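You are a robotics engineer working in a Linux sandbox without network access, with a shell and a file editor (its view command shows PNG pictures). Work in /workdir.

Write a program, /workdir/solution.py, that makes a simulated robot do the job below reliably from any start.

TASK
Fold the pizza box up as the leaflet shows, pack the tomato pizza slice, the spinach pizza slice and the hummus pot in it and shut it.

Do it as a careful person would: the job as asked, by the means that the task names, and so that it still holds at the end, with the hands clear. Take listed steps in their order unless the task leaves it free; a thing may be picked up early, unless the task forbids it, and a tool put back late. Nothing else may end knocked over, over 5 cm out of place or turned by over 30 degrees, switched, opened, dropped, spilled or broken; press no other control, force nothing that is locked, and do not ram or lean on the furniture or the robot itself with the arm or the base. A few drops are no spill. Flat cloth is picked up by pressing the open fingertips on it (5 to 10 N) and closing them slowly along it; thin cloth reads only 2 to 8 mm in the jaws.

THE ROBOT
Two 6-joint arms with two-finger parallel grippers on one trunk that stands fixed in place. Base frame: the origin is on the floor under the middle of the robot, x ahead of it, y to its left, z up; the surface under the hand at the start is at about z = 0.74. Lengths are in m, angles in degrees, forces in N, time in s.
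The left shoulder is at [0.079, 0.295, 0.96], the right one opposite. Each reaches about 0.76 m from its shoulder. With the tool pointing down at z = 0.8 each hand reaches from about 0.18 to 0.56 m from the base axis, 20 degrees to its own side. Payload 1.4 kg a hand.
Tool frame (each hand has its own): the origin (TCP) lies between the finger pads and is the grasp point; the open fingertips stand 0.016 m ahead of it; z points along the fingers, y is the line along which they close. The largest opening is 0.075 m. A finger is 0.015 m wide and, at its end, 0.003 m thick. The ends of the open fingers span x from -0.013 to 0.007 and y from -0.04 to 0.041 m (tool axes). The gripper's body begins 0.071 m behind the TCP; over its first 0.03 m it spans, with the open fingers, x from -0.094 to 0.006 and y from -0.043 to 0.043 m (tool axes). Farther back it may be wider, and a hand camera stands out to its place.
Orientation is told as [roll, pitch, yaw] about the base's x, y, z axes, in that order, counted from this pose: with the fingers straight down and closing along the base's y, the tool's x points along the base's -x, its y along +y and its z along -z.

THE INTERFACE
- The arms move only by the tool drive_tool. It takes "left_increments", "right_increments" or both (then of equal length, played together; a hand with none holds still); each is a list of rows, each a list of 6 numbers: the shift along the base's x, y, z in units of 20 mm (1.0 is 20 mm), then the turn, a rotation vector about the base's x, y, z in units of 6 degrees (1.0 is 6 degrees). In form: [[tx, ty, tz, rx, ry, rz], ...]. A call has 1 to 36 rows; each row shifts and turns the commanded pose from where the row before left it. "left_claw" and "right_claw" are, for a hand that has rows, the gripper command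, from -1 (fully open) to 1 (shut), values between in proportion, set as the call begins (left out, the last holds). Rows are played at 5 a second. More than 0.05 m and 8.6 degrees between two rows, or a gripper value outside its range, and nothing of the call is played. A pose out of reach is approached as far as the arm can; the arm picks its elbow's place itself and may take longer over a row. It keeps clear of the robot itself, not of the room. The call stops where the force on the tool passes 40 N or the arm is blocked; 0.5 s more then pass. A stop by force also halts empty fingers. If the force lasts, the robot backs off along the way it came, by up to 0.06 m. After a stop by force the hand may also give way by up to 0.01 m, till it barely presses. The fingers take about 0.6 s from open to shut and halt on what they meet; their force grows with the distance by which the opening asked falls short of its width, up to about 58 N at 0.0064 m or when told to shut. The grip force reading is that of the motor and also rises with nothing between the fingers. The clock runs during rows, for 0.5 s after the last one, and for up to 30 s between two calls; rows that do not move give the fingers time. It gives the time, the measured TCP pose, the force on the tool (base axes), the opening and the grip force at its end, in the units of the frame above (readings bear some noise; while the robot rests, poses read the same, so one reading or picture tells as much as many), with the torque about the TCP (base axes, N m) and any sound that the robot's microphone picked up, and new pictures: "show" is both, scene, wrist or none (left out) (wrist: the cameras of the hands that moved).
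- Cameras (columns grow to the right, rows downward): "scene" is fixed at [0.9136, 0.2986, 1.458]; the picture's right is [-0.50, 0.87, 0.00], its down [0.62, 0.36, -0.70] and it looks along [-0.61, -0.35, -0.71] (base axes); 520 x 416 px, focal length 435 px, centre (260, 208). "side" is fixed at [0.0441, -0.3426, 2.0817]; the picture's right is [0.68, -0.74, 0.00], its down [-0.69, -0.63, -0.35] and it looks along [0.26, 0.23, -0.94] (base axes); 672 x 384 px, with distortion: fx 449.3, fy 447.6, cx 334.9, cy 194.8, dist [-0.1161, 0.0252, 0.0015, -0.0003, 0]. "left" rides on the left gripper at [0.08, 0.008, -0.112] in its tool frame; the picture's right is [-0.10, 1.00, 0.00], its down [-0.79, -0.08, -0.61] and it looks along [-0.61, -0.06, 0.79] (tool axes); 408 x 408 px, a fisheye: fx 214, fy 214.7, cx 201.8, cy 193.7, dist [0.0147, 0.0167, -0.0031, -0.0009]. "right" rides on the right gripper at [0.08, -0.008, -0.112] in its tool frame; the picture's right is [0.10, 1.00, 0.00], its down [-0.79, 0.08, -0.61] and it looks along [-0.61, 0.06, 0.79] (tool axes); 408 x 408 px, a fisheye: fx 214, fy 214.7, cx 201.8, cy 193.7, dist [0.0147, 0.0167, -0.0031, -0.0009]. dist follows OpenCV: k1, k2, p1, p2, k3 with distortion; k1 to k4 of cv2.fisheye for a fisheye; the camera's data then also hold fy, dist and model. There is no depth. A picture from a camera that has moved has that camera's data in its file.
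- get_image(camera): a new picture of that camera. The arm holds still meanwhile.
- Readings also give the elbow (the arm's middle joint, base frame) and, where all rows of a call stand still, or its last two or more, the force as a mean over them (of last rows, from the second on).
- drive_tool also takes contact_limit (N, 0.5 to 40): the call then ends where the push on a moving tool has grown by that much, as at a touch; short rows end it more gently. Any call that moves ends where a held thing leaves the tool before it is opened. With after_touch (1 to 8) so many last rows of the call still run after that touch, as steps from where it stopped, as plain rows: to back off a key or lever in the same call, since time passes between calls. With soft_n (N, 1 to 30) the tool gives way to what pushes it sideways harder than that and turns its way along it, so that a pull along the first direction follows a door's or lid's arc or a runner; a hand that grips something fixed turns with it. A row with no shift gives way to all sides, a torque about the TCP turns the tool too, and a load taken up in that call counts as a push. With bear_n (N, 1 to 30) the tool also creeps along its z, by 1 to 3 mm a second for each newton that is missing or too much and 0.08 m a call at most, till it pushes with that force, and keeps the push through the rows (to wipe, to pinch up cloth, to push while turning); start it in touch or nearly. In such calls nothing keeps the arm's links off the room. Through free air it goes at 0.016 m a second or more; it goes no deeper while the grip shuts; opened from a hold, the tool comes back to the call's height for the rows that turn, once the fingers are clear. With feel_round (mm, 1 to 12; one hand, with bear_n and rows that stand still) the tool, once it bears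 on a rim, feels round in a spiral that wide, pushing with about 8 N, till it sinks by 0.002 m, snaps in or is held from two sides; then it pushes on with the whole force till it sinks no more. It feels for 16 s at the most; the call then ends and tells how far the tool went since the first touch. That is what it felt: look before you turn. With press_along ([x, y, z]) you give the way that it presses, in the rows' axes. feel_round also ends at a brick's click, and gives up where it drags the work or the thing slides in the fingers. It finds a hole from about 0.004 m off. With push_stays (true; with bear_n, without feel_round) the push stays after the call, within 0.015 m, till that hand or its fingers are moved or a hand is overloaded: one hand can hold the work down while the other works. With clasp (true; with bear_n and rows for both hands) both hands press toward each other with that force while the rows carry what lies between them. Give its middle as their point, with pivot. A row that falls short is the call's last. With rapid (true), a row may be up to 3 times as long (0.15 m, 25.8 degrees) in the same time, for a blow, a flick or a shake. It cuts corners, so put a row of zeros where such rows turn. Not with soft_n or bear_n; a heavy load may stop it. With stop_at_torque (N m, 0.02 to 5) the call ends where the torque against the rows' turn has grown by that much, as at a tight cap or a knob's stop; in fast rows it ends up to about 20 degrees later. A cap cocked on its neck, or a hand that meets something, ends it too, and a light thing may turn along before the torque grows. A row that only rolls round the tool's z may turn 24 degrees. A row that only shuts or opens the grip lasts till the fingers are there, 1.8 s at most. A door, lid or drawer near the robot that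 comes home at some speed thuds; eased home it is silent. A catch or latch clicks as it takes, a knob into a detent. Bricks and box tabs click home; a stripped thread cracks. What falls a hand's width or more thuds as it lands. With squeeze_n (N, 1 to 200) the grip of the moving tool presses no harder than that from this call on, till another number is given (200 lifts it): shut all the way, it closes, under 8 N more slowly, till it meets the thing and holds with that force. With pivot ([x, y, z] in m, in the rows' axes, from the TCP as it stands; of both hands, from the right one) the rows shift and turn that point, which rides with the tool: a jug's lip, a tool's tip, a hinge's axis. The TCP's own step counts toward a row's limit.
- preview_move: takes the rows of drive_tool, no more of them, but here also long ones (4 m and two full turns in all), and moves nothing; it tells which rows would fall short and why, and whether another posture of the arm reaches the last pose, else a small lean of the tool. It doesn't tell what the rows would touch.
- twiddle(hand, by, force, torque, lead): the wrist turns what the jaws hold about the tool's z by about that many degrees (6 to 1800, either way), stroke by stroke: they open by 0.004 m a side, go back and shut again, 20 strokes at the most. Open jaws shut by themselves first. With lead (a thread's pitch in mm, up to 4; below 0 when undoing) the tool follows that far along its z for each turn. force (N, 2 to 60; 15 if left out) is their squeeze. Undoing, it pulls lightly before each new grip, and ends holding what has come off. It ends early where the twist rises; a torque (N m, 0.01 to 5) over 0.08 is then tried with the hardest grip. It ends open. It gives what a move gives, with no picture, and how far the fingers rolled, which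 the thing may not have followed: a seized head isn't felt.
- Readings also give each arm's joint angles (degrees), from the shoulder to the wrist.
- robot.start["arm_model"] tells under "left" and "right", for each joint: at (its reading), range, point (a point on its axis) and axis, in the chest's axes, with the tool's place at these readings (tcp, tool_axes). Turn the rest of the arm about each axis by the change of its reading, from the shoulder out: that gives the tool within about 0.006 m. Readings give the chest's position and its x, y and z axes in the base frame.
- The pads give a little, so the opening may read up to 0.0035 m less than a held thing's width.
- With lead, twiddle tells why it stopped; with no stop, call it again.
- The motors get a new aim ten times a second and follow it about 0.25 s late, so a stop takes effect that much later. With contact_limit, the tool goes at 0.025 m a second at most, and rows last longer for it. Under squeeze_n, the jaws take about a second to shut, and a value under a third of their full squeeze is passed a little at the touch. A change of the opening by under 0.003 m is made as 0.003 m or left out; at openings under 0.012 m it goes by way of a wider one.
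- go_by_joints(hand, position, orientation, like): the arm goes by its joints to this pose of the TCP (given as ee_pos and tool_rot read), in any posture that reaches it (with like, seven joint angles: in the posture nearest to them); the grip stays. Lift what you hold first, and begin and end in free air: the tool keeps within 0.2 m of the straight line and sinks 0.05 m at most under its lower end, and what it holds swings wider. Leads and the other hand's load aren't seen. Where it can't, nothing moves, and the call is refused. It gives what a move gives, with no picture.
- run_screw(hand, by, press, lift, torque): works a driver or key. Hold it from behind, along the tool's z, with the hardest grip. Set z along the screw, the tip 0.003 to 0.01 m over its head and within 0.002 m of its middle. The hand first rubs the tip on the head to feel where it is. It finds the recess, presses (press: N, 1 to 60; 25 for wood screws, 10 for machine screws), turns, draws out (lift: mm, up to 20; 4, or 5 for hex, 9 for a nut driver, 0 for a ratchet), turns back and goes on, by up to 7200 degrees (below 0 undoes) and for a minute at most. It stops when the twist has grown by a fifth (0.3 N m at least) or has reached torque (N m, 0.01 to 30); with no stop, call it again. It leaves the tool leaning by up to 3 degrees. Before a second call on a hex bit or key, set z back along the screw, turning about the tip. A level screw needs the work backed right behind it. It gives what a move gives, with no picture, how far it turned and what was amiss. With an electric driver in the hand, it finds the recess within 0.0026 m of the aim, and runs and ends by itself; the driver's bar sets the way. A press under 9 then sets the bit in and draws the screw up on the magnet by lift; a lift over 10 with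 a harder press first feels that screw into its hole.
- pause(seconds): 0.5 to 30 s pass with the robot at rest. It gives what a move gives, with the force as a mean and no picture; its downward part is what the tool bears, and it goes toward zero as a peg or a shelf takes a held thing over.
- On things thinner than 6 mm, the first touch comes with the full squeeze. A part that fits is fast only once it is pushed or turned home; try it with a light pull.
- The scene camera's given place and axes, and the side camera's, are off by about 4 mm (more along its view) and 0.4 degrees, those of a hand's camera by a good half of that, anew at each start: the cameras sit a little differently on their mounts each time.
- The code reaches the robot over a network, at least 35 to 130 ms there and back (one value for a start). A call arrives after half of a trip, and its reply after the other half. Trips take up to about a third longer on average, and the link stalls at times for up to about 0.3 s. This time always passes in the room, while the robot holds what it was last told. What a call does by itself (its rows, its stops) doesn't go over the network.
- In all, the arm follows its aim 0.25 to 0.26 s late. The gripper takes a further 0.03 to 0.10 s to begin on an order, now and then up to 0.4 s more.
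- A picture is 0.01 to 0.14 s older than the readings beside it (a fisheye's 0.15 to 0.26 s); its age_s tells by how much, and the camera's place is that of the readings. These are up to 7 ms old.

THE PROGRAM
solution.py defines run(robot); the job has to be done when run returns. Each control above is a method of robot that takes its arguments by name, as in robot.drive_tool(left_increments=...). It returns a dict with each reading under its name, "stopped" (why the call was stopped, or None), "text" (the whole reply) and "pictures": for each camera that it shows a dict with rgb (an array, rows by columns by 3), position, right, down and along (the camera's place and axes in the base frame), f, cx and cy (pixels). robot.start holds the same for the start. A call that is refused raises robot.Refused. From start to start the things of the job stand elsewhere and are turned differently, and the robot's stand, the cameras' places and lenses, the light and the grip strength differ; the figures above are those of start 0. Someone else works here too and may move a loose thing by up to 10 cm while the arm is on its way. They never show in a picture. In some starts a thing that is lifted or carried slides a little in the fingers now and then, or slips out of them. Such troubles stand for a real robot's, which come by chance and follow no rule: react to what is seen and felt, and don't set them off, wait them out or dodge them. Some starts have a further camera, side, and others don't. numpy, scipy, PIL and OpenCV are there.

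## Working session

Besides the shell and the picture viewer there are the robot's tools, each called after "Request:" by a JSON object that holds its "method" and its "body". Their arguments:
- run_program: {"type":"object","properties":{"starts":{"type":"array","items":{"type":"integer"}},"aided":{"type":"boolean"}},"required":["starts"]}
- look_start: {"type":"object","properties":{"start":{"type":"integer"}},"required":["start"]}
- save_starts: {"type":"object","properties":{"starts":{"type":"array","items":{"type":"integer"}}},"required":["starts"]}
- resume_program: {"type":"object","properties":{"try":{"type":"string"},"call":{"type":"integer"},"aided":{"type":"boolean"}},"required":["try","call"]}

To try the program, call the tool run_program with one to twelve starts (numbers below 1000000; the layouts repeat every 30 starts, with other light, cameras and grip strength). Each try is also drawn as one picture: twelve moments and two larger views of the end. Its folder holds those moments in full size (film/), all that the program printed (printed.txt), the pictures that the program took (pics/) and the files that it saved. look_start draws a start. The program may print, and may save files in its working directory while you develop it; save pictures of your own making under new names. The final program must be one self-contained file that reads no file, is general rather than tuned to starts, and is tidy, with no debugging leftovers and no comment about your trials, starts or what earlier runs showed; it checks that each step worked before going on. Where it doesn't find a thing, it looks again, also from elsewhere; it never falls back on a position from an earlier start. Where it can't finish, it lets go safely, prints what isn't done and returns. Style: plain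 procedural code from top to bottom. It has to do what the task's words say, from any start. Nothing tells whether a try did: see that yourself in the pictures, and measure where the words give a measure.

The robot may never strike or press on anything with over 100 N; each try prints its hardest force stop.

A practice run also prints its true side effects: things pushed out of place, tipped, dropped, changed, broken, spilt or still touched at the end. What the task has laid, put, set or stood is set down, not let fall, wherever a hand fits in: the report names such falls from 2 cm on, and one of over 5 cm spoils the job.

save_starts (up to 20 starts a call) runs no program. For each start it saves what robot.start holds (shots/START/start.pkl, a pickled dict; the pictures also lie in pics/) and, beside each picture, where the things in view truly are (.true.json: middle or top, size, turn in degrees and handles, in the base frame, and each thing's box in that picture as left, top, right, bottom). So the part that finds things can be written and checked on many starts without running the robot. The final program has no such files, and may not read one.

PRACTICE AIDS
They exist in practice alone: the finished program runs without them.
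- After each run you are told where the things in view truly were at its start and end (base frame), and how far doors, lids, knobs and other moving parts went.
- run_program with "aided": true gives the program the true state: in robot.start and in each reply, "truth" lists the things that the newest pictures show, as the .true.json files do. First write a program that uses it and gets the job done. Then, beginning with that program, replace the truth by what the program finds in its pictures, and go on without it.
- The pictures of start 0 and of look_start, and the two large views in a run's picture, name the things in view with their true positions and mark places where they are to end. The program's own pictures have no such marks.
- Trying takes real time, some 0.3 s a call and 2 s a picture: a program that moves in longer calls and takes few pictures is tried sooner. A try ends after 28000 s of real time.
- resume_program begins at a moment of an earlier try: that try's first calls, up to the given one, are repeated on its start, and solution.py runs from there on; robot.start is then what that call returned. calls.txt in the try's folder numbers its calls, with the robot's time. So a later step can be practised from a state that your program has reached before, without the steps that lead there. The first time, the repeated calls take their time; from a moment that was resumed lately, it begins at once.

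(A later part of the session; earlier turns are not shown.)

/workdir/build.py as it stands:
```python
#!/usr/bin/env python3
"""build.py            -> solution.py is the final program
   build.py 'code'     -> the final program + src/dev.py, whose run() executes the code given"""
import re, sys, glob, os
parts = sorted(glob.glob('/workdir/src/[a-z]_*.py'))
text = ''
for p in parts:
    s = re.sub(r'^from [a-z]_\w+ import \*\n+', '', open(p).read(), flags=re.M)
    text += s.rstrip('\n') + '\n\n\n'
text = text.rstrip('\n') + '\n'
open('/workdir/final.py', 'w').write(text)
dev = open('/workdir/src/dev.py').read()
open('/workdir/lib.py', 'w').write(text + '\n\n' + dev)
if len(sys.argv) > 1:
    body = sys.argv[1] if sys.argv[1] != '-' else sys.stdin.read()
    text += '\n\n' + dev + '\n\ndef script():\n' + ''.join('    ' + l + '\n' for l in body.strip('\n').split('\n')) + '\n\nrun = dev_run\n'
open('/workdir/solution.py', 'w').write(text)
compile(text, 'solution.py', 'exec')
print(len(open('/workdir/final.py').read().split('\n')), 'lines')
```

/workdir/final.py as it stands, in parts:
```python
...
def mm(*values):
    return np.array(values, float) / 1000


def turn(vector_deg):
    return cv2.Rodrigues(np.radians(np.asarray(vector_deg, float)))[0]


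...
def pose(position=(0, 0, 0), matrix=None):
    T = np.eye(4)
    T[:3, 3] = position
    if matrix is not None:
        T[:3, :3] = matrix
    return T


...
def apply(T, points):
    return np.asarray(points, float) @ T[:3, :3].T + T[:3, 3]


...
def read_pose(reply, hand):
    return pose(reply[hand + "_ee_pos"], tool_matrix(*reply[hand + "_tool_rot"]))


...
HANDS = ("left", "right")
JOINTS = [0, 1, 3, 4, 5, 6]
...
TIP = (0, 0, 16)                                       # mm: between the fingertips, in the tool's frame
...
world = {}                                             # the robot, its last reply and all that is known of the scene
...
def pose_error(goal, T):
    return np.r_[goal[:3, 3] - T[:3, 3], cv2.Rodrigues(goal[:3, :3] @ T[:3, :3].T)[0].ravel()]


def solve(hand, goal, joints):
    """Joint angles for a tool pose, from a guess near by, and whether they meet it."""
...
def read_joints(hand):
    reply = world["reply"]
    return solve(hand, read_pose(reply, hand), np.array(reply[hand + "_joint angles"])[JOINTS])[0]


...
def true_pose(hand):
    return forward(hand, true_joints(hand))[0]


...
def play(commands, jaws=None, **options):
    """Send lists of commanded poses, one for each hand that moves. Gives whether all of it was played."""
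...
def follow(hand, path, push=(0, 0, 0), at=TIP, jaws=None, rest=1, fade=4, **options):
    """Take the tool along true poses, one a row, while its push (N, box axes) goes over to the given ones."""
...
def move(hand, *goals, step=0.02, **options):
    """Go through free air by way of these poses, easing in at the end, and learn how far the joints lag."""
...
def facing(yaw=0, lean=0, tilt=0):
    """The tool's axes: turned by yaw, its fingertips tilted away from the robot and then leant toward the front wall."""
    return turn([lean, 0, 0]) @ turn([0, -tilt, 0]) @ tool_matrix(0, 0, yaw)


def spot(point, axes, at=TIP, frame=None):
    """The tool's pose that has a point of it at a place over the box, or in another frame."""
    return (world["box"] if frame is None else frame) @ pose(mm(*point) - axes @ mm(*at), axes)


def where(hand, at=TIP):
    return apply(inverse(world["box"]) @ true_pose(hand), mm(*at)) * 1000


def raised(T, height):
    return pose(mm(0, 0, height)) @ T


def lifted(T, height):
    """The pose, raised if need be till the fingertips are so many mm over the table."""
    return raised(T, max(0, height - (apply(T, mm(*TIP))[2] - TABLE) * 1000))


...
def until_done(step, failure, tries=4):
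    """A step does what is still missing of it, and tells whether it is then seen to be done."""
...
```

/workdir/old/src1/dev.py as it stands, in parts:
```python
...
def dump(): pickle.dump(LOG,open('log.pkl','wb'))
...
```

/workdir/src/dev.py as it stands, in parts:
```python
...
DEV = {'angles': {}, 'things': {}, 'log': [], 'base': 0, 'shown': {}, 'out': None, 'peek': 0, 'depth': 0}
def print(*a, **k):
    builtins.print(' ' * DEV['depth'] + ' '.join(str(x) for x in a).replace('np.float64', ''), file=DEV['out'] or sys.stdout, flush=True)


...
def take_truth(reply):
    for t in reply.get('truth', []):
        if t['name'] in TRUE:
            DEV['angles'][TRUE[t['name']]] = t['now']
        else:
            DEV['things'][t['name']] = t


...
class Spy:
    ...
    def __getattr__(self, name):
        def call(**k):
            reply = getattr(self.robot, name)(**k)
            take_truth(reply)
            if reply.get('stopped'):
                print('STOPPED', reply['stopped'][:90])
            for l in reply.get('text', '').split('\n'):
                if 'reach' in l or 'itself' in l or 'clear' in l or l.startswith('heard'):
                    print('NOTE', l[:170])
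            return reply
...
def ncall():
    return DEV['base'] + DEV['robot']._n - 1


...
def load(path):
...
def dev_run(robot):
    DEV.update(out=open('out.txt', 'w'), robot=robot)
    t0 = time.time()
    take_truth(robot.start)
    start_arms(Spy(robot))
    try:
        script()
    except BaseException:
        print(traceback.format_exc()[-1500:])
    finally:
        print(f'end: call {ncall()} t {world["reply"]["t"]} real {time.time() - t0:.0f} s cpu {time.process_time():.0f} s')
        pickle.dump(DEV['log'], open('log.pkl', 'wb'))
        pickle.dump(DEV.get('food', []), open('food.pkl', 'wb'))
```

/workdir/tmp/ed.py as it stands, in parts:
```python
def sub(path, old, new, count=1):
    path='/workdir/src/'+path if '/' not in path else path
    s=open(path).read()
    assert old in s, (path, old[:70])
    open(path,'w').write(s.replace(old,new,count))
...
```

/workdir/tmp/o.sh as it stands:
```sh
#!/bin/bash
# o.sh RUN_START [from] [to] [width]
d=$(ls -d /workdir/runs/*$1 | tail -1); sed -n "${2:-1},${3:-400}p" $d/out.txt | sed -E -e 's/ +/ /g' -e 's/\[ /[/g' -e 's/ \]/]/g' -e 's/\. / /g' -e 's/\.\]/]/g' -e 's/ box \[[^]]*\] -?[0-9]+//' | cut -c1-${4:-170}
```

```bash
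cd /workdir && ls runs/087_start4 | head -30; tmp/o.sh 087_start4 1 60 200; head -c 1500 runs/087_start4/calls.txt
```

```text
01_survey.pkl
calls.txt
film
film.png
food.pkl
log.pkl
out.txt
pics
printed.txt
solution.py
> survey 
 look#0 left 0.79 corr [-1 6 4] err [-2 -5] -0.0 
 look#1 left 0.83 corr [1 -5 -14] err [0 -4] -0.4 
 food#0 tomato 2.06 err [0 0] 6
 food#1 spinac 3.62 err [-1 -3] -1
 food#2 hummus 2.80 err [1 -3]
saved 01_survey at call 10 t 12.4
> raise_near_side 
 station start 0.400 -0.135 22 cost 0, here 100
 > slide_blank 
 > press_down right -20 -25 8
 look#2 right 0.70 corr [6 -9 -15] err [3 2] -0.7 
 look#3 right 0.69 corr [0 1 6] err [-2 0] -0.6 
 station start 0.400 -0.135 23 cost 0, here 37
 > slide_blank 
 > press_down right -20 -25 8
 look#4 right 0.61 corr [0 -0 -2] err [-2 1] -0.6 
 look#5 right 0.67 corr [0 0 -0] err [-1 1] -0.7 
 > first_lift near side 0
 look#6 right 0.78 corr [1 4 0] err [-3 2] -0.2 
 > press_down left 0 60 25
 look#7 left 0.72 corr [-1 0 -4] err [-1 2] -0.4 {ns: 16} 
 STOPPED stopped in row 1 (left hand): the arm was blocked (hand on something outside); the command
 ! Halted stopped in row 1 (left hand): the arm was blocked (hand on something outside); the commanded pose is now the measured one
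 ! Halted stopped in row 1 (left hand): the arm was blocked (hand on something outside); the commanded pose is now the measured one
> clear_hands 
look#8 left,right,scene,side 0.81 corr [-3 -0 6] [-5 -1 5] err [-1 3] -0.2 
> raise_near_side 
 station start 0.400 -0.135 24 cost 0, here 8
 > press_down left 0 60 25
 look#9 left 0.73 corr [0 2 -9] err [-1 3] -0.4 
 STOPPED stopped in row 1 (left hand): the arm was blocked (hand on something outside); the command
 ! Halted stopped in row 1 (left hand): the arm was blocked (hand on something outside); the commanded pose is now the measured one
 ! Halted stopped in row 1 (left hand): the arm was blocked (hand on something outside); the commanded pose is now the measured one
> clear_hands 
look#10 left,right,scene,side 0.82 corr [-3 -0 6] [-0 -0 0] err [-2 3] -0.3 
> raise_near_side 
 > press_down left 0 60 25
 look#11 left 0.73 corr [-0 3 -9] err [-1 3] -0.5 
 STOPPED stopped in row 1 (left hand): the arm was blocked (hand on something outside); the command
 ! Halted stopped in row 1 (left hand): the arm was blocked (hand on something outside); the commanded pose is now the measured one
 ! Halted stopped in row 1 (left hand): the arm was blocked (hand on something outside); the commanded pose is now the measured one
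> clear_hands 
look#12 left,right,scene,side 0.82 corr [-3 -0 7] [-0 -0 0] err [-2 3] -0.3 
NOT DONE raise_near_side
> clear_hands 
end: call 122 t 252.3 real 235 s cpu 29 s
1 2.6 s drive_tool
2 4.8 s drive_tool
3 4.8 s get_image
4 4.8 s get_image
5 6.2 s get_image
6 6.4 s get_image
7 9.5 s drive_tool
8 9.6 s get_image
9 12.4 s drive_tool
10 12.4 s get_image
11 38.3 s drive_tool
12 42.0 s drive_tool
13 42.1 s get_image
14 44.4 s drive_tool
15 45.5 s drive_tool
16 47.7 s drive_tool
17 49.4 s drive_tool
18 50.1 s drive_tool
19 58.0 s drive_tool
20 64.7 s drive_tool
21 66.8 s drive_tool
22 69.4 s drive_tool
23 69.5 s get_image
24 71.8 s drive_tool
25 71.8 s get_image
26 74.1 s drive_tool
27 76.0 s drive_tool
28 77.8 s drive_tool
29 78.5 s drive_tool
30 80.5 s drive_tool
31 82.6 s drive_tool
32 85.2 s drive_tool
33 85.2 s get_image
34 91.1 s drive_tool
35 91.1 s get_image
36 91.2 s get_image
37 91.3 s get_image
38 93.4 s drive_tool
39 94.7 s drive_tool
40 95.9 s drive_tool
41 97.0 s drive_tool
42 98.2 s drive_tool
43 100.1 s drive_tool
44 101.7 s drive_tool
45 104.0 s drive_tool
46 105.8 s drive_tool
47 107.1 s drive_tool
48 108.7 s drive_tool
49 110.7 s drive_tool
50 112.3 s drive_tool
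51 114.3 s drive_tool
52 116.4 s drive_tool
53 117.9 s drive_tool
54 119.5 s drive_tool
55 121.6 s drive_tool
56 123.2 s drive_tool
57 127.0 s drive_tool
58 130.0 s drive_tool
59 134.1 s drive_tool
60 134.2 s get_image
61 136.4 s drive_tool
62 138.4 s drive_tool
63 140.1 s drive_tool
64 141.4 s drive_tool
65 143.1 s drive_tool
66 144.9 s drive_tool
67 146.7 s drive_tool
68 152.6 s drive_tool
69 154.4 s drive_tool
70 158.8 s drive_tool
71 161.1 s drive_tool
72 161.2 s 
```

```bash
cd /workdir && grep -n -i "block" runs/087_start*/calls.txt | cut -c1-400 | head -20; sed -n 1,140p src/b_track.py
```

```text
from a_geom import *


# ---------------------------------------------------------------- fitting the box to pictures

def edge_samples(step=0.005):
    """Points along the blank's cut edges and creases: panel, panel beyond (-1: none), place, direction, outward."""
    rows, names = [], list(PANELS)
    for number, name in enumerate(names):
        outline = PANELS[name][3]
        for a, b in zip(outline, np.roll(outline, -1, 0)):
            length, along = np.linalg.norm(b - a), unit(b - a)
            out = np.array([along[1], -along[0]])
            count = int(length / step) if length > 0.008 else 0
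            for point in a + (b - a) * (np.arange(count)[:, None] + 0.5) / max(count, 1):
                beyond = [k for k, other in enumerate(names) if inside(PANELS[other][3], point + out * 0.0005)]
                if not beyond or PANELS[names[beyond[0]]][0] == name:
                    rows.append([number, beyond[0] if beyond else -1, *point, MID, *along, 0, *out, 0])
    rows = np.array(rows)
    return rows[:, 0].astype(int), rows[:, 1].astype(int), rows[:, 2:5], rows[:, 5:8], rows[:, 8:11]


def panel_bounds():
    """Each panel's outline as six half planes."""
    bounds = np.tile([0.0, 0.0, -1.0], (len(PANELS), 6, 1))
    for number, (_, _, _, outline) in enumerate(PANELS.values()):
        corners = outline if len(outline) <= 6 else outline[[0, 1, 2, -3, -2, -1]]
        for k, (a, b) in enumerate(zip(corners, np.roll(corners, -1, 0))):
            out = unit([b[1] - a[1], a[0] - b[0]])
            bounds[number, k] = [*out, -out @ a]
    return bounds


def chain(name):
    return [] if name == "floor" else chain(PANELS[name][0]) + [name]


EDGE_PANEL, EDGE_BEYOND, EDGE_POINT, EDGE_ALONG, EDGE_OUT = edge_samples()
EDGES = np.arange(len(EDGE_PANEL))
BOUNDS = panel_bounds()
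MOVED_BY = np.array([[hinge in chain(name) for hinge in HINGES] for name in PANELS])


def edges_moved_by(names):
    return MOVED_BY[EDGE_PANEL][:, [HINGES.index(name) for name in names]].any(1)


def placed_panels(box, angles):
    return box @ np.array(list(panel_poses(angles).values()))


def panel_hits(panels, eye, points):
    """For each panel and each ray from the eye through a point: how far along it meets the panel (1 is at the point)."""
    start = np.einsum("pji,pj->pi", panels[:, :3, :3], eye - panels[:, :3, 3])
    ray = (points - eye) @ panels[:, :3, :3]
    t = (np.where(start[:, 2] > MID, CARD, 0.0) - start[:, 2])[:, None] / (ray[..., 2] + 1e-12)
    spot = start[:, None, :2] + t[..., None] * ray[..., :2]
    within = (spot @ BOUNDS[:, :, :2].transpose(0, 2, 1) + BOUNDS[:, None, :, 2]).max(2) < 0
    return np.where(within & (t > 0), t, np.inf)


def dot(a, b):
    return (a * b).sum(-1, keepdims=True)


def edges_from(eye, panels, index):
    """The edge points in sight of an eye: numbers, places, directions, the way off the panel, which border on the table."""
    own, beyond = EDGE_PANEL[index], EDGE_BEYOND[index]
    crease = (beyond >= 0)[:, None]
    R, R2 = panels[own, :3, :3], panels[beyond, :3, :3]
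    point, along, out, onward = (np.einsum("nij,nj->ni", M, v[index]) for M, v in
                                 ((R, EDGE_POINT), (R, EDGE_ALONG), (R, EDGE_OUT), (R2, EDGE_OUT)))
    point += panels[own, :3, 3]
    sight = eye - point
    face, face2 = R[:, :, 2] * np.sign(dot(sight, R[:, :, 2])), R2[:, :, 2] * np.sign(dot(sight, R2[:, :, 2]))
    aside = np.cross(along, sight)
    aside *= np.sign(dot(aside, out)) / (np.sqrt(dot(aside, aside)) + 1e-12)
    both_faces = crease & (dot(aside, onward) > 0)
    near, far = (np.isinf(panel_hits(panels, eye, point + aside * d)).all(0) for d in (0.0025, 0.006))
    bare = near & far & ~both_faces[:, 0]
    cut = np.where(dot(sight, out) < 0, face, -face * bare[:, None])
    point += MID * np.where(both_faces, (face + face2) / np.maximum(1 + dot(face, face2), 1), np.where(crease, aside, cut))
    hits = panel_hits(panels, eye, point)
    hits[own, np.arange(len(own))] = hits[np.where(beyond < 0, own, beyond), np.arange(len(own))] = np.inf
    seen = (hits.min(0) > 1 - 0.002 / np.sqrt(dot(sight, sight))[:, 0]) & ((near == far) | both_faces[:, 0])
    return [a[seen] for a in (index, point, along, aside, bare)]


def visible_edges(view, panels, index):
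    """The edge points within a picture: numbers, places, pixels, normals, weights, and which border on the table."""
    picture = view["picture"]
    index, point, along, aside, bare = edges_from(view["pose"][:3, 3], panels, index)
    local = apply(inverse(view["pose"]), np.stack([point, point + along * 0.001, point + aside * 0.001]))
    pixel, ahead, beside = project(picture, local)
    tangent = ahead - pixel
    length = np.sqrt(dot(tangent, tangent)) + 1e-9
    normal = tangent[:, ::-1] * [1, -1] / length
    normal *= np.where(dot(normal, beside - pixel) < 0, -1, 1)
    seen = (pixel > 4).all(1) & (pixel < np.array(picture["rgb"].shape[1::-1]) - 5).all(1) & (local[0, :, 2] > 0.01)
    return [a[seen] for a in (index, point, pixel, normal, np.minimum(1.0, length[:, 0] * 1.5), bare)]


def make_view(picture, camera, centre, covariance):
    """A picture with its camera's pose, how unsure that is, and maps of brightness, brownness and what isn't the robot."""
    rgb = picture["rgb"].astype(np.float32)
    soft = cv2.GaussianBlur(rgb, (0, 0), 1.2) + 3
    low, high = np.percentile(soft[..., 2], [80, 97])
    white = np.median(soft[(soft[..., 2] >= low) & (soft[..., 2] <= high)], 0)
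    shade = np.log(soft / white)
    brown = shade[..., 0] - shade[..., 2]
    dark = (shade[..., 0] < -2.2) | (shade[..., 0] < -0.85) & (brown < 0.05 - 0.3 * shade[..., 0])
    dark = cv2.morphologyEx(dark.astype(np.uint8), cv2.MORPH_OPEN, np.ones((3, 3), np.uint8))
    return {"picture": picture, "pose": camera, "centre": centre, "covariance": covariance, "shade": shade, "brown": brown,
            "light": np.log(cv2.GaussianBlur(0.4 * rgb[..., 1] + 0.6 * rgb[..., 2], (0, 0), 0.6) + 20),
            "free": 1 - cv2.dilate(dark, np.ones((3, 3), np.uint8)).astype(np.float32)}


def edge_strength(view, pixel, normal, bare, reach):
    """How much of an edge there is at each half pixel across the edge points, and where that can be told."""
    steps = np.arange(-reach - 2, reach + 2.01, 0.5)
    line = pixel[:, None] + steps[None, :, None] * normal[:, None]
    along = 1.5 * normal[:, None, ::-1] * [1, -1]
    light = sum(sample(view["light"], line + k * along) for k in (-1, 0, 1)) / 3
    free = sample(view["free"], line) > 0.9
    free = free[:, :-8] & free[:, 8:] & free[:, 4:-4]
    step = light[:, 6:-2] - light[:, 2:-6]
    furrow = np.minimum(light[:, :-8], light[:, 8:]) - light[:, 4:-4]
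    return np.where(bare[:, None], step / 0.16, np.maximum(np.abs(step), 2 * furrow) / 0.09) * free, free, steps[4:-4]


def edge_support(views, box, angles, index=EDGES, reach=1.0):
    """For each of these edge points, summed over the views: the weight with which it is found, and is to be seen."""
    found, due = np.zeros((2, len(EDGES)))
    panels = placed_panels(box, angles)
    for view in views:
        seen, _, pixel, normal, weight, bare = visible_edges(view, panels, index)
        if len(seen):
            strength, free, _ = edge_strength(view, pixel, normal, bare, reach)
            weight = weight * free.all(1) * np.where(bare, 1.0, 0.6)
            found[seen] += weight * np.clip(strength.max(1) * 1.5 - 0.5, 0, 1)
```

```bash
cd /workdir && cat tmp/ed.py && python3 - <<'EOF'
import sys; sys.path.insert(0,'tmp')
from ed import *
sub('src/dev.py', """            reply = getattr(self.robot, name)(**k)
            take_truth(reply)
            if reply.get('stopped'):
                print('STOPPED', reply['stopped'][:90])
""", """            before = world.get('reply')
            reply = getattr(self.robot, name)(**k)
            take_truth(reply)
            if name == 'drive_tool':
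                for h in HANDS:
                    if h + '_increments' in k:
                        rows = np.array(k[h + '_increments'])
                        gap = pose_error(world[h]['command'], read_pose(before, h))
                        q = np.array(before[h + '_joint angles'])[JOINTS]
                        rec = dict(call=ncall(), hand=h, gap=gap[:3] * 1000, turn=np.degrees(gap[3:]), lead=solve(h, world[h]['command'], q)[0] - q, rows=rows,
                                   went=pose_error(read_pose(reply, h), read_pose(before, h)), stopped=reply.get('stopped'), force=reply[h + '_force'], push=world[h]['push'].copy(),
                                   line=[f'{f.name}:{f.lineno}' for f in traceback.extract_stack()[-7:-1] if f.name not in ('g', 'play', 'follow')], dt=reply['t'] - before['t'])
                        DEV.setdefault('drive', []).append(rec)
                        if reply.get('stopped'):
                            print('gap', rec['gap'], 'turn', rec['turn'], 'lead', rec['lead'], 'steps', (np.linalg.norm(rows[:, :3], axis=1) * 20).round(0), rec['line'][-2:])
            if reply.get('stopped'):
                print('STOPPED', reply['stopped'][:90])
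""")
sub('src/dev.py', """        pickle.dump(DEV.get('food', []), open('food.pkl', 'wb'))""", """        pickle.dump(DEV.get('food', []), open('food.pkl', 'wb'))
        pickle.dump(DEV.get('drive', []), open('drive.pkl', 'wb'))""")
EOF
./build.py - <<'EOF'
load('087_start4/01_survey')
until_done(raise_near_side, 'x', 1)
EOF
```

```text
def sub(path, old, new, count=1):
    path='/workdir/src/'+path if '/' not in path else path
    s=open(path).read()
    assert old in s, (path, old[:70])
    open(path,'w').write(s.replace(old,new,count))
def cut(path, start, end, new):
    path='/workdir/src/'+path
    s=open(path).read()
    a=s.index(start); b=s.index(end,a) if end else len(s)
    open(path,'w').write(s[:a]+new+s[b:])
2095 lines
```

Request:
{"method": "resume_program", "body": {"try": "087_start4", "call": 10, "aided": true}}

```text
start 4: the program ran to its end; ended at 152 s after 74 calls; force stops 0; side effects: none; picture: runs/088_start4/film.png
truly, at the start (base frame, m): pizza box middle [0.491, -0.015, 0.741], turned -158.0 degrees; tomato pizza slice middle [0.382, 0.283, 0.748], turned -16.0 degrees; pizza box inside top [0.492, -0.017, 0.743], turned -158.0 degrees; spinach pizza slice middle [0.521, 0.248, 0.748], turned -113.0 degrees; hummus pot middle [0.633, 0.173, 0.75], turned 75.0 degrees; pizza box right front ear middle [0.344, 0.041, 0.741], turned to -0.0 degrees (shut 90.0, open 0.0); pizza box right side middle [0.384, -0.059, 0.741], turned to 0.0 degrees (shut 90.0, open 0.0); pizza box right back ear middle [0.423, -0.157, 0.741], turned to 0.0 degrees (shut 90.0, open 0.0); pizza box front wall middle [0.452, 0.083, 0.741], turned to -0.0 degrees (shut 90.0, open 0.0); pizza box wall top middle [0.441, 0.109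, 0.741], turned to -0.0 degrees (shut 90.0, open 0.0); pan support middle [0.459, 0.344, 0.781], turned 90.0 degrees; pizza box inner wall middle [0.431, 0.135, 0.741], turned to 0.0 degrees (shut 90.0, open 0.0); pan support middle [0.503, 0.344, 0.781], turned 90.0 degrees; pizza box back wall middle [0.531, -0.114, 0.741], turned to -0.0 degrees (shut 90.0, open 0.0); small enamel disc middle [0.348, 0.44, 0.747], turned -90.0 degrees; pan support middle [0.547, 0.344, 0.781], turned 90.0 degrees
truly, at the end (base frame, m): pizza box middle [0.396, -0.137, 0.741], turned -156.0 degrees; tomato pizza slice middle [0.382, 0.283, 0.748], turned -16.0 degrees; pizza box inside top [0.396, -0.139, 0.743], turned -156.0 degrees; spinach pizza slice middle [0.521, 0.248, 0.748], turned -113.0 degrees; hummus pot middle [0.633, 0.173, 0.75], turned 75.0 degrees; pizza box right back ear middle [0.334, -0.28, 0.748], turned to 0.1 degrees (shut 90.0, open 0.0); pizza box right side middle [0.29, -0.184, 0.748], turned to 15.5 degrees (shut 90.0, open 0.0); pizza box inner wall middle [0.33, 0.011, 0.742], turned to -0.0 degrees (shut 90.0, open 0.0); pizza box right lid wing middle [0.385, -0.372, 0.742], turned to 0.0 degrees (shut 90.0, open 0.0); pizza box wall top middle [0.341, -0.015, 0.742], turned to -0.0 degrees (shut 90.0, open 0.0); pizza box back wall middle [0.439, -0.234, 0.741], turned to 0.0 degrees (shut 90.0, open 0.0); pizza box front wall middle [0.352, -0.04, 0.742], turned to 0.0 degrees (shut 90.0, open 0.0); pizza box lid middle [0.48, -0.326, 0.741], turned to -0.0 degrees (shut 90.0, open 0.0); pizza box left front ear middle [0.458, 0.008, 0.742], turned to -0.0 degrees (shut 90.0, open 0.0); pizza box right front ear middle [0.247, -0.086, 0.748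], turned to -0.0 degrees (shut 90.0, open 0.0); pan support middle [0.459, 0.344, 0.781], turned 90.0 degrees
truly, parts that move: pizza box right front ear turns from 90 (shut) to 0 (open) degrees: -0 at the start, -0 to -0 on the way, -0 at the end; pizza box right side turns from 90 (shut) to 0 (open) degrees: 0 at the start, 0 to 43.1 on the way, 15.5 at the end; pizza box right back ear turns from 90 (shut) to 0 (open) degrees: 0 at the start, 0 to 0.1 on the way, 0.1 at the end; pizza box front wall turns from 90 (shut) to 0 (open) degrees: -0 at the start, -0 to -0 on the way, 0 at the end; pizza box wall top turns from 90 (shut) to 0 (open) degrees: -0 at the start, -0 to -0 on the way, -0 at the end; pizza box inner wall turns from 90 (shut) to 0 (open) degrees: 0 at the start, 0 to 0 on the way, -0 at the end; pizza box back wall turns from 90 (shut) to 0 (open) degrees: -0 at the start, -0 to 0.1 on the way, 0 at the end; pizza box right lid wing turns from 90 (shut) to 0 (open) degrees: 0 at the start, 0 to 0 on the way, 0 at the end
```

```bash
cd /workdir && tmp/o.sh 088_start4 10 30 250; cat > tmp/dr.py <<'EOF'
import pickle, sys, numpy as np
np.set_printoptions(suppress=True, linewidth=220, precision=1)
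D=pickle.load(open(f'/workdir/runs/{sys.argv[1]}/drive.pkl','rb'))
a,b=(int(sys.argv[2]),int(sys.argv[3])) if len(sys.argv)>3 else (0,9999)
for r in D:
    if a<=r['call']<=b and (np.linalg.norm(r['gap'])>float(sys.argv[4] if len(sys.argv)>4 else 0)):
        print(r['call'], r['hand'][0], 'gap', r['gap'].round(0), 'turn', r['turn'].round(0), 'lead', r['lead'].round(0), 'st', (np.linalg.norm(r['rows'][:,:3],axis=1)*20).round(0).astype(int)[:8], 'went', (r['went'][:3]*1000).round(0), 'F', r['force'], round(r['dt'],1), r['line'][-1].split(':')[0], 'STOP' if r['stopped'] else '')
EOF
python3 tmp/dr.py 088_start4 15 66 40 | sed -E 's/ +/ /g; s/\. / /g; s/\[ /[/g; s/\.\]/]/g'
```

```text
 look#2 right 0.62 corr [0 -0 -2] err [-1 1] -0.4 
 look#3 right 0.67 corr [-0 -0 -0] err [-2 -0] -0.6 
 station start 0.400 -0.135 23 cost 0, here 25
 > slide_blank 
 > press_down right -20 -25 8
 look#4 right 0.62 corr [0 -1 -0] err [-2 0] -0.5 
 look#5 right 0.67 corr [0 0 -0] err [-1 -0] -0.7 
 station start 0.400 -0.135 23 cost 0, here 8
 > first_lift near side 0
 look#6 right 0.78 corr [1 4 0] err [-3 2] -0.2 
 > press_down left 0 60 25
 look#7 left 0.73 corr [-2 -0 -4] err [-1 2] -0.5 {ns: 16} 
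 gap [-55.3 66 -61.4] turn [15.4 10.9 -0.8] lead [-0 4.6 2.7 11.3 2.7 -2.1] steps [5] ['brace:1134', 'lean_on:769']
 STOPPED stopped in row 1 (left hand): the arm was blocked (hand on something outside); the command
 ! Halted stopped in row 1 (left hand): the arm was blocked (hand on something outside); the commanded pose is now the measured one
 ! Halted stopped in row 1 (left hand): the arm was blocked (hand on something outside); the commanded pose is now the measured one
> clear_hands 
look#8 left,right,scene,side 0.82 corr [-3 0 6] [-4 -1 5] err [-1 2] -0.2 
Traceback (most recent call last):
 File "solution.py", line 2323, in dev_run
 script()
19 r gap [-148 -171 -9] turn [-3 7 0] lead [-13 -31 62 -24 -1 -13] st [5 31 3 3 3 3 3 3] went [-65 -81 -0] F [5.4, 6.1, 5.8] 7.8 slide_blank 
20 r gap [-83 -90 -8] turn [-3 6 -0] lead [-8 -11 24 -6 0 -8] st [3 3 3 3 3 3 3 3] went [-56 -71 -0] F [6.2, 4.6, 4.2] 6.7 slide_blank 
22 r gap [-0 -1 132] turn [0 -1 0] lead [-0 -16 -12 27 0 -0] st [1 22 21 21 21 20 11 6] went [-6 -2 122] F [0.2, -0.1, -3.8] 2.5 move 
24 r gap [20 27 -51] turn [-1 -1 2] lead [4 10 -1 -9 1 2] st [12 1 25 25 16 3 2 0] went [22 29 -42] F [0.2, 0.1, 2.6] 2.4 move 
26 r gap [-5 -1 -90] turn [-1 1 -1] lead [0 11 7 -17 0 1] st [2 22 20 20 11 6 3 0] went [-0 -0 -82] F [0.1, 0.7, 3.8] 2.3 move 
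32 r gap [6 1 131] turn [1 -2 -0] lead [-0 -14 -12 25 -0 -0] st [5 22 21 20 20 20 11 6] went [1 -0 120] F [-1.0, -0.7, -4.7] 2.6 move 
34 r gap [0 2 -43] turn [0 -2 -1] lead [0 2 8 -12 0 1] st [20 2 24 6 3 2 0] went [2 2 -36] F [0.2, 0.6, 2.8] 2.1 move 
36 r gap [-4 2 -89] turn [0 1 -0] lead [0 11 7 -17 -0 1] st [3 22 20 20 11 6 3 0] went [-1 2 -81] F [-0.2, -1.0, 4.1] 2.3 move 
42 r gap [4 1 132] turn [1 -2 -0] lead [-0 -14 -12 24 0 -0] st [4 22 21 20 20 20 11 6] went [-0 -0 120] F [1.3, -0.1, -3.4] 2.5 move 
44 r gap [-98 -12 -109] turn [-7 3 89] lead [15 -4 37 -25 1 -74] st [8 1 5 5 5 5 5 5] went [-97 -9 -105] F [-0.5, 1.0, 3.0] 6.0 move 
55 r gap [-37 -4 -23] turn [2 9 -1] lead [-0 4 2 -0 -6 0] st [4 6 6 6 6 0] went [-1 1 -0] F [0.5, 0.2, 21.9] 1.8 first_lift 
56 r gap [-39 -6 -24] turn [2 9 -1] lead [-1 4 3 -1 -7 0] st [3 1 0 0] went [-0 -2 -1] F [-0.5, 0.8, 23.1] 1.3 first_lift 
57 r gap [-38 -4 -23] turn [-1 16 -0] lead [-1 9 -5 9 -9 -2] st [2 1 1 1 0] went [2 1 4] F [-3.0, 0.3, 25.2] 1.6 first_lift 
60 r gap [8 18 -42] turn [5 5 0] lead [-2 10 -6 -2 -6 -4] st [4 6 6 6 0] went [2 1 2] F [-2.0, 1.7, 25.8] 1.6 first_lift 
61 r gap [21 23 -49] turn [6 2 0] lead [-1 10 -7 -5 -5 -4] st [4 7 5 5 0] went [2 1 2] F [-5.8, -0.1, 23.6] 1.6 first_lift 
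62 r gap [27 22 -50] turn [6 0 1] lead [-1 10 -8 -4 -3 -4] st [6 8 2 2 0] went [3 2 3] F [-5.1, -0.6, 21.0] 2.0 first_lift 
63 r gap [28 20 -54] turn [6 -1 1] lead [-1 10 -8 -5 -3 -4] st [8 9 1 1 0] went [3 1 2] F [-5.9, -0.9, 18.6] 1.6 first_lift 
66 r gap [-9 -5 44] turn [18 -42 1] lead [5 -48 48 -45 7 7] st [6 16 16 8 6 6 6 6] went [-10 -6 41] F [4.2, 1.6, -1.3] 3.7 move 
```

```bash
cd /workdir && python3 tmp/dr.py 088_start4 67 76 30 | sed -E 's/ +/ /g; s/\. / /g; s/\[ /[/g; s/\.\]/]/g' | head -6
./build.py - <<'EOF'
world['box'] = np.eye(4)
def trial(hand, x, y, axes, way, spin, n):
    move(hand, pose([x, y, 0.85], axes), jaws=0)
    move(hand, pose([x, y, 0.76], axes), step=0.01)
    for z in range(5):
        play({hand: [raised(world[hand]['command'], -7)]})
    try:
        for k in range(n):
            C = world[hand]['command']
            play({hand: [pose(C[:3, 3] + mm(*way), turn(spin) @ C[:3, :3])] * 2})
            e = pose_error(world[hand]['command'], read_pose(world['reply'], hand))
            q = read_joints(hand)
            last = (np.linalg.norm(e[:3]) * 1000, np.degrees(np.linalg.norm(e[3:])), solve(hand, world[hand]['command'], q)[0] - q, world['reply'][hand + '_force'])
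    except Halted as e:
        pass
    print('last ok', k, last)
    move(hand, lifted(true_pose(hand), 100))
trial('left', 0.36, 0.16, facing(0, 0, 0), (0, 0, -5), (0, 0, 0), 30)
trial('left', 0.36, 0.16, facing(0, -35, 12), (-2.6, 3.1, -2.9), (0.75, 0.5, 0), 30)
trial('left', 0.36, 0.16, facing(0, -35, 12), (-2, 2.4, -3.5), (0.3, 0.2, 0), 30)
trial('left', 0.36, 0.16, facing(0, -35, 12), (-2.2, 2.6, -2), (1.2, 0.8, 0), 30)
EOF
```

```text
67 r gap [55 -95 36] turn [25 13 -4] lead [-40 7 -19 25 -25 -38] st [6 18 17 21 18 18 19 19] went [53 -96 35] F [-6.0, 1.6, 0.1] 3.0 move 
68 l gap [66 -325 -164] turn [-30 -6 24] lead [35 39 -0 -59 -2 63] st [7 2 30 30 30 30 30 34] went [68 -326 -154] F [-1.2, 1.1, 2.3] 4.2 move 
70 l gap [0 4 -88] turn [-0 1 0] lead [-1 13 3 -15 -1 0] st [3 22 20 20 11 5 4 0] went [3 -1 -78] F [0.0, -1.1, 3.3] 2.3 move 
72 l gap [-53 68 -68] turn [15 11 -0] lead [-0 5 3 10 3 -2] st [4 33 23 23 24 0] went [-1 4 -3] F [-1.4, 0.7, 15.4] 1.8 press_down 
73 l gap [-55 66 -61] turn [15 11 -1] lead [-0 5 3 11 3 -2] st [5] went [1 -4 2] F [-1.0, -0.2, 2.7] 1.2 lean_on STOP
76 r gap [10 -20 46] turn [-2 -1 -2] lead [-2 -3 -8 9 2 0] st [6 22 11 6 3 0] went [7 -16 38] F [1.3, 0.4, -3.8] 1.8 move 
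2095 lines
```

Request:
{"method": "run_program", "body": {"starts": [4]}}

```text
start 4: the program ran to its end; ended at 99 s after 86 calls; force stops 4, the hardest at 44 N; side effects: none; picture: runs/089_start4/film.png
truly, at the start (base frame, m): pizza box middle [0.491, -0.015, 0.741], turned -158.0 degrees; tomato pizza slice middle [0.382, 0.283, 0.748], turned -16.0 degrees; pizza box inside top [0.492, -0.017, 0.743], turned -158.0 degrees; spinach pizza slice middle [0.521, 0.248, 0.748], turned -113.0 degrees; hummus pot middle [0.633, 0.173, 0.75], turned 75.0 degrees; pizza box right front ear middle [0.344, 0.041, 0.741], turned to -0.0 degrees (shut 90.0, open 0.0); pizza box right side middle [0.384, -0.059, 0.741], turned to 0.0 degrees (shut 90.0, open 0.0); pizza box right back ear middle [0.423, -0.157, 0.741], turned to 0.0 degrees (shut 90.0, open 0.0); pizza box front wall middle [0.452, 0.083, 0.741], turned to -0.0 degrees (shut 90.0, open 0.0); pizza box wall top middle [0.441, 0.109, 0.741], turned to -0.0 degrees (shut 90.0, open 0.0); pan support middle [0.459, 0.344, 0.781], turned 90.0 degrees; pizza box inner wall middle [0.431, 0.135, 0.741], turned to 0.0 degrees (shut 90.0, open 0.0); pan support middle [0.503, 0.344, 0.781], turned 90.0 degrees; pizza box back wall middle [0.531, -0.114, 0.741], turned to -0.0 degrees (shut 90.0, open 0.0); small enamel disc middle [0.348, 0.44, 0.747], turned -90.0 degrees; pan support middle [0.547, 0.344, 0.781], turned 90.0 degrees
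truly, at the end (base frame, m): pizza box middle [0.491, -0.015, 0.741], turned -158.0 degrees; tomato pizza slice middle [0.382, 0.283, 0.748], turned -16.0 degrees; pizza box inside top [0.492, -0.017, 0.743], turned -158.0 degrees; spinach pizza slice middle [0.521, 0.248, 0.748], turned -113.0 degrees; hummus pot middle [0.633, 0.173, 0.75], turned 75.0 degrees; pizza box inner wall middle [0.431, 0.135, 0.741], turned to 0.0 degrees (shut 90.0, open 0.0); pizza box wall top middle [0.441, 0.109, 0.741], turned to -0.0 degrees (shut 90.0, open 0.0); pizza box right front ear middle [0.344, 0.041, 0.741], turned to -0.0 degrees (shut 90.0, open 0.0); pizza box front wall middle [0.452, 0.083, 0.741], turned to -0.0 degrees (shut 90.0, open 0.0); pan support middle [0.459, 0.344, 0.781], turned 90.0 degrees; pizza box left front ear middle [0.559, 0.128, 0.741], turned to -0.0 degrees (shut 90.0, open 0.0); pizza box right side middle [0.384, -0.059, 0.741], turned to 0.0 degrees (shut 90.0, open 0.0); pan support middle [0.503, 0.344, 0.781], turned 90.0 degrees; drying block middle [0.525, 0.358, 0.752], turned -90.0 degrees; pan support middle [0.547, 0.344, 0.781], turned 90.0 degrees; pizza box right back ear middle [0.423, -0.157, 0.741], turned to 0.0 degrees (shut 90.0, open 0.0)
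truly, parts that move: pizza box right front ear turns from 90 (shut) to 0 (open) degrees: -0 at the start, -0 to -0 on the way, -0 at the end; pizza box right side turns from 90 (shut) to 0 (open) degrees: 0 at the start, 0 to 0 on the way, 0 at the end; pizza box right back ear turns from 90 (shut) to 0 (open) degrees: 0 at the start, 0 to 0 on the way, 0 at the end; pizza box front wall turns from 90 (shut) to 0 (open) degrees: -0 at the start, -0 to -0 on the way, -0 at the end; pizza box wall top turns from 90 (shut) to 0 (open) degrees: -0 at the start, -0 to -0 on the way, -0 at the end; pizza box inner wall turns from 90 (shut) to 0 (open) degrees: 0 at the start, 0 to 0 on the way, 0 at the end; pizza box back wall turns from 90 (shut) to 0 (open) degrees: -0 at the start, -0 to -0 on the way, -0 at the end; pizza box left front ear turns from 90 (shut) to 0 (open) degrees: -0 at the start, -0 to -0 on the way, -0 at the end
```

```bash
cd /workdir && tmp/o.sh 089_start4 1 30 250
```

```text
gap [-2.6 2.6 -65.2] turn [1.1 -1.5 -0.2] lead [0.5 9.3 2.2 -12.4 1.7 0.5] steps [5 0] ['script:2351', 'trial:2343']
STOPPED stopped in row 2 (left hand): the force on the tool passed its limit at 41 N (the readings
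last ok 5 ((60.31003396308162), (1.8786905685164454), array([0.5, 8.4, 2.3, -11.7, 1.6, 0.4]), [-4.0, 3.6, 37.2])
gap [-47.4 54.6 -75.1] turn [22.5 5.7 -2.9] lead [0.7 7.8 2 0.9 21.4 -6.9] steps [5 0] ['script:2352', 'trial:2343']
STOPPED stopped in row 2 (left hand): the force on the tool passed its limit at 43 N (the readings
last ok 18 ((99.34941576538746), (22.516159953538615), array([0.9, 7.3, 2.1, 0.8, 20.7, -6.6]), [-5.9, 5.2, 39.1])
gap [-13.9 16.5 -51.8] turn [11.3 -0.8 -2.3] lead [2 6.2 0.7 -4.4 10.8 -4.3] steps [5 0] ['script:2353', 'trial:2343']
STOPPED stopped in row 2 (left hand): the force on the tool passed its limit at 44 N (the readings
last ok 8 ((51.731213795819585), (11.297171524312173), array([2.4, 5.7, 0.6, -4.3, 10.7, -3.7]), [-7.6, 16.7, 34.6])
gap [-40.8 46.8 -63.6] turn [18.9 4.8 -3.2] lead [1.7 7.8 2.4 -1.6 17.8 -2.7] steps [4 0] ['script:2354', 'trial:2343']
STOPPED stopped in row 2 (left hand): the force on the tool passed its limit at 42 N (the readings
last ok 19 ((85.12642994264854), (18.437894045306347), array([1.6, 7.2, 2.9, -2.5, 16.8, -2.8]), [-4.0, 8.7, 36.7])
end: call 86 t 99.0 real 27 s cpu 1 s
```

```bash
cd /workdir && ./build.py - <<'EOF'
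world['box'] = np.eye(4)
def trial(hand, x, y, axes, way, spin, n):
    move(hand, pose([x, y, 0.85], axes), jaws=0)
    move(hand, pose([x, y, 0.76], axes), step=0.01)
    for z in range(3):
        play({hand: [raised(world[hand]['command'], -7)]})
    try:
        for k in range(n):
            C = world[hand]['command']
            f = 5 if k < 3 else 1
            play({hand: [pose(C[:3, 3] + f * mm(*way) / 2, turn(f * np.array(spin) / 2) @ C[:3, :3]), pose(C[:3, 3] + f * mm(*way), turn(f * np.array(spin)) @ C[:3, :3])]})
            e = pose_error(world[hand]['command'], read_pose(world['reply'], hand))
            q = read_joints(hand)
            last = (np.linalg.norm(e[:3]) * 1000, np.degrees(np.linalg.norm(e[3:])), solve(hand, world[hand]['command'], q)[0] - q, world['reply'][hand + '_force'])
    except Halted as e:
        pass
    print('last ok', k, last)
    move(hand, lifted(true_pose(hand), 100))
trial('left', 0.36, 0.16, facing(0, -35, 12), (-1.8, 2.2, -1.9), (0.5, 0.37, 0), 30)
trial('left', 0.36, 0.16, facing(0, -35, 12), (-1.7, 2.2, -2.2), (0.55, 0.37, 0), 30)
trial('right', 0.54, -0.33, facing(0, 0, 15), (0.2, 0, -3.5), (0, 0.4, 0), 30)
trial('right', 0.54, -0.33, facing(0, 0, 15), (-1, 0, -3.5), (0, 0.6, 0), 30)
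EOF
```

```text
2095 lines
```

Request:
{"method": "run_program", "body": {"starts": [4], "aided": true}}

```text
start 4: the program ran to its end; ended at 104 s after 85 calls; force stops 1, the hardest at 42 N; side effects: none; picture: runs/090_start4/film.png
truly, at the start (base frame, m): pizza box middle [0.491, -0.015, 0.741], turned -158.0 degrees; tomato pizza slice middle [0.382, 0.283, 0.748], turned -16.0 degrees; pizza box inside top [0.492, -0.017, 0.743], turned -158.0 degrees; spinach pizza slice middle [0.521, 0.248, 0.748], turned -113.0 degrees; hummus pot middle [0.633, 0.173, 0.75], turned 75.0 degrees; pizza box right front ear middle [0.344, 0.041, 0.741], turned to -0.0 degrees (shut 90.0, open 0.0); pizza box right side middle [0.384, -0.059, 0.741], turned to 0.0 degrees (shut 90.0, open 0.0); pizza box right back ear middle [0.423, -0.157, 0.741], turned to 0.0 degrees (shut 90.0, open 0.0); pizza box front wall middle [0.452, 0.083, 0.741], turned to -0.0 degrees (shut 90.0, open 0.0); pizza box wall top middle [0.441, 0.109, 0.741], turned to -0.0 degrees (shut 90.0, open 0.0); pan support middle [0.459, 0.344, 0.781], turned 90.0 degrees; pizza box inner wall middle [0.431, 0.135, 0.741], turned to 0.0 degrees (shut 90.0, open 0.0); pan support middle [0.503, 0.344, 0.781], turned 90.0 degrees; pizza box back wall middle [0.531, -0.114, 0.741], turned to -0.0 degrees (shut 90.0, open 0.0); small enamel disc middle [0.348, 0.44, 0.747], turned -90.0 degrees; pan support middle [0.547, 0.344, 0.781], turned 90.0 degrees
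truly, at the end (base frame, m): pizza box middle [0.491, -0.015, 0.742], turned -158.0 degrees; tomato pizza slice middle [0.382, 0.283, 0.748], turned -16.0 degrees; pizza box inside top [0.492, -0.017, 0.743], turned -158.0 degrees; spinach pizza slice middle [0.521, 0.248, 0.748], turned -113.0 degrees; hummus pot middle [0.633, 0.173, 0.75], turned 75.0 degrees; pizza box lid flap middle [0.605, -0.297, 0.742], turned to -0.0 degrees (shut 90.0, open 0.0); pizza box right lid wing middle [0.472, -0.25, 0.742], turned to 0.2 degrees (shut 90.0, open 0.0); pizza box inner wall middle [0.431, 0.134, 0.742], turned to -0.0 degrees (shut 90.0, open 0.0); pizza box wall top middle [0.441, 0.109, 0.742], turned to -0.0 degrees (shut 90.0, open 0.0); pizza box lid middle [0.569, -0.208, 0.742], turned to 0.0 degrees (shut 90.0, open 0.0); pizza box right front ear middle [0.344, 0.041, 0.742], turned to 0.0 degrees (shut 90.0, open 0.0); pizza box front wall middle [0.452, 0.083, 0.742], turned to -0.0 degrees (shut 90.0, open 0.0); pizza box right back ear middle [0.423, -0.157, 0.742], turned to 0.0 degrees (shut 90.0, open 0.0); pizza box left lid wing middle [0.668, -0.171, 0.742], turned to -0.0 degrees (shut 90.0, open 0.0); pan support middle [0.459, 0.344, 0.781], turned 90.0 degrees; pizza box back wall middle [0.531, -0.114, 0.742], turned to 0.0 degrees (shut 90.0, open 0.0)
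truly, parts that move: pizza box right front ear turns from 90 (shut) to 0 (open) degrees: -0 at the start, -0 to -0 on the way, 0 at the end; pizza box right side turns from 90 (shut) to 0 (open) degrees: 0 at the start, 0 to 0 on the way, 0 at the end; pizza box right back ear turns from 90 (shut) to 0 (open) degrees: 0 at the start, 0 to 0 on the way, 0 at the end; pizza box front wall turns from 90 (shut) to 0 (open) degrees: -0 at the start, -0 to -0 on the way, -0 at the end; pizza box wall top turns from 90 (shut) to 0 (open) degrees: -0 at the start, -0 to -0 on the way, -0 at the end; pizza box inner wall turns from 90 (shut) to 0 (open) degrees: 0 at the start, 0 to 0 on the way, -0 at the end; pizza box back wall turns from 90 (shut) to 0 (open) degrees: -0 at the start, -0 to -0 on the way, 0 at the end; pizza box left front ear turns from 90 (shut) to 0 (open) degrees: -0 at the start, -0 to -0 on the way, -0 at the end
```

```bash
cd /workdir && tmp/o.sh 090_start4 1 30 250
```

```text
gap [-70 87 -84.4] turn [29.9 10.4 -3.5] lead [-1.8 9 2.4 4.8 28.9 -9] steps [2 2] ['script:2352', 'trial:2344']
STOPPED stopped in row 2 (left hand): the arm was blocked (hand on something outside); the command
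last ok 28 ((136.57251621423566), (31.311545572653827), array([-1.5, 8.5, 2.6, 4.6, 28.5, -8.8]), [-0.7, -10.3, 36.9])
gap [-37.7 52.5 -66.9] turn [21 3.6 -3.8] lead [0.6 6.8 1.7 0.1 20 -7] steps [2 2] ['script:2353', 'trial:2344']
STOPPED stopped in row 2 (left hand): the force on the tool passed its limit at 42 N (the readings
last ok 14 ((89.51659929765394), (21.014721502961127), array([0.7, 6.4, 1.8, -0.1, 19.5, -6.8]), [-4.4, 4.9, 37.7])
gap [-1.5 -1.5 -99.4] turn [-0.7 -0.6 -0.2] lead [0 11.4 0.6 -12.7 0.6 0.1] steps [2 2] ['script:2354', 'trial:2344']
STOPPED stopped in row 2 (right hand): the arm was blocked (hand on something outside); the comman
last ok 9 ((95.89084355913256), (1.235205297600122), array([0 , 10.2, 2.1, -13.4, 0.6, 0.2]), [-10.4, 0.3, 31.7])
gap [-18.8 -0 -89.1] turn [-0.4 3 -0] lead [0.1 9.9 2.2 -9.1 0.6 0.1] steps [2 2] ['script:2355', 'trial:2344']
STOPPED stopped in row 2 (right hand): the arm was blocked (hand on something outside); the comman
last ok 6 ((87.39350338823), (2.4875744773667168), array([0.1, 8.9, 3.2, -9.7, 0.6, 0]), [-10.6, 0.3, 31.5])
end: call 85 t 104.1 real 37 s cpu 1 s
```

```bash
cd /workdir && ./build.py - <<'EOF'
world['box'] = np.eye(4)
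MOST = globals()
MOST['MOST_GAP'], MOST['MOST_LEAD'] = 1.0, 40
def trial(hand, x, y, axes, f0, df):
    move(hand, pose([x, y, 0.85], axes), jaws=0)
    T = spot((x * 1000, y * 1000, 741), axes)
    move(hand, raised(T, 10), step=0.01)
    move(hand, T, step=0.004, push=(0, 0, 0))
    last = None
    try:
        for k in range(14):
            follow(hand, [T] * 3, (0, 0, -f0 - df * k), rest=4)
            e = pose_error(world[hand]['command'], read_pose(world['reply'], hand))
            q = read_joints(hand)
            last = (f0 + df * k, round(np.linalg.norm(e[:3]) * 1000), round(np.degrees(np.linalg.norm(e[3:]))), solve(hand, world[hand]['command'], q)[0] - q, world['reply'][hand + '_force'], where(hand) - apply(T, mm(*TIP)) * 1000)
    except Halted as e:
        pass
    print('last ok', k, last)
    move(hand, lifted(true_pose(hand), 100))
trial('left', 0.36, 0.16, turn([0, 0, -25]) @ facing(0, 0, 35), 8, 1.5)
trial('left', 0.42, 0.16, turn([0, 0, -25]) @ facing(0, 0, 15), 12, 2)
trial('left', 0.36, 0.16, facing(0, -35, 12), 12, 2)
trial('right', 0.54, -0.33, facing(0, 0, 15), 10, 1.5)
trial('right', 0.48, -0.33, facing(90, 0, 0), 16, 2)
trial('right', 0.52, -0.33, facing(90, 0, 35), 6, 1.5)
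EOF
```

```text
2095 lines
```

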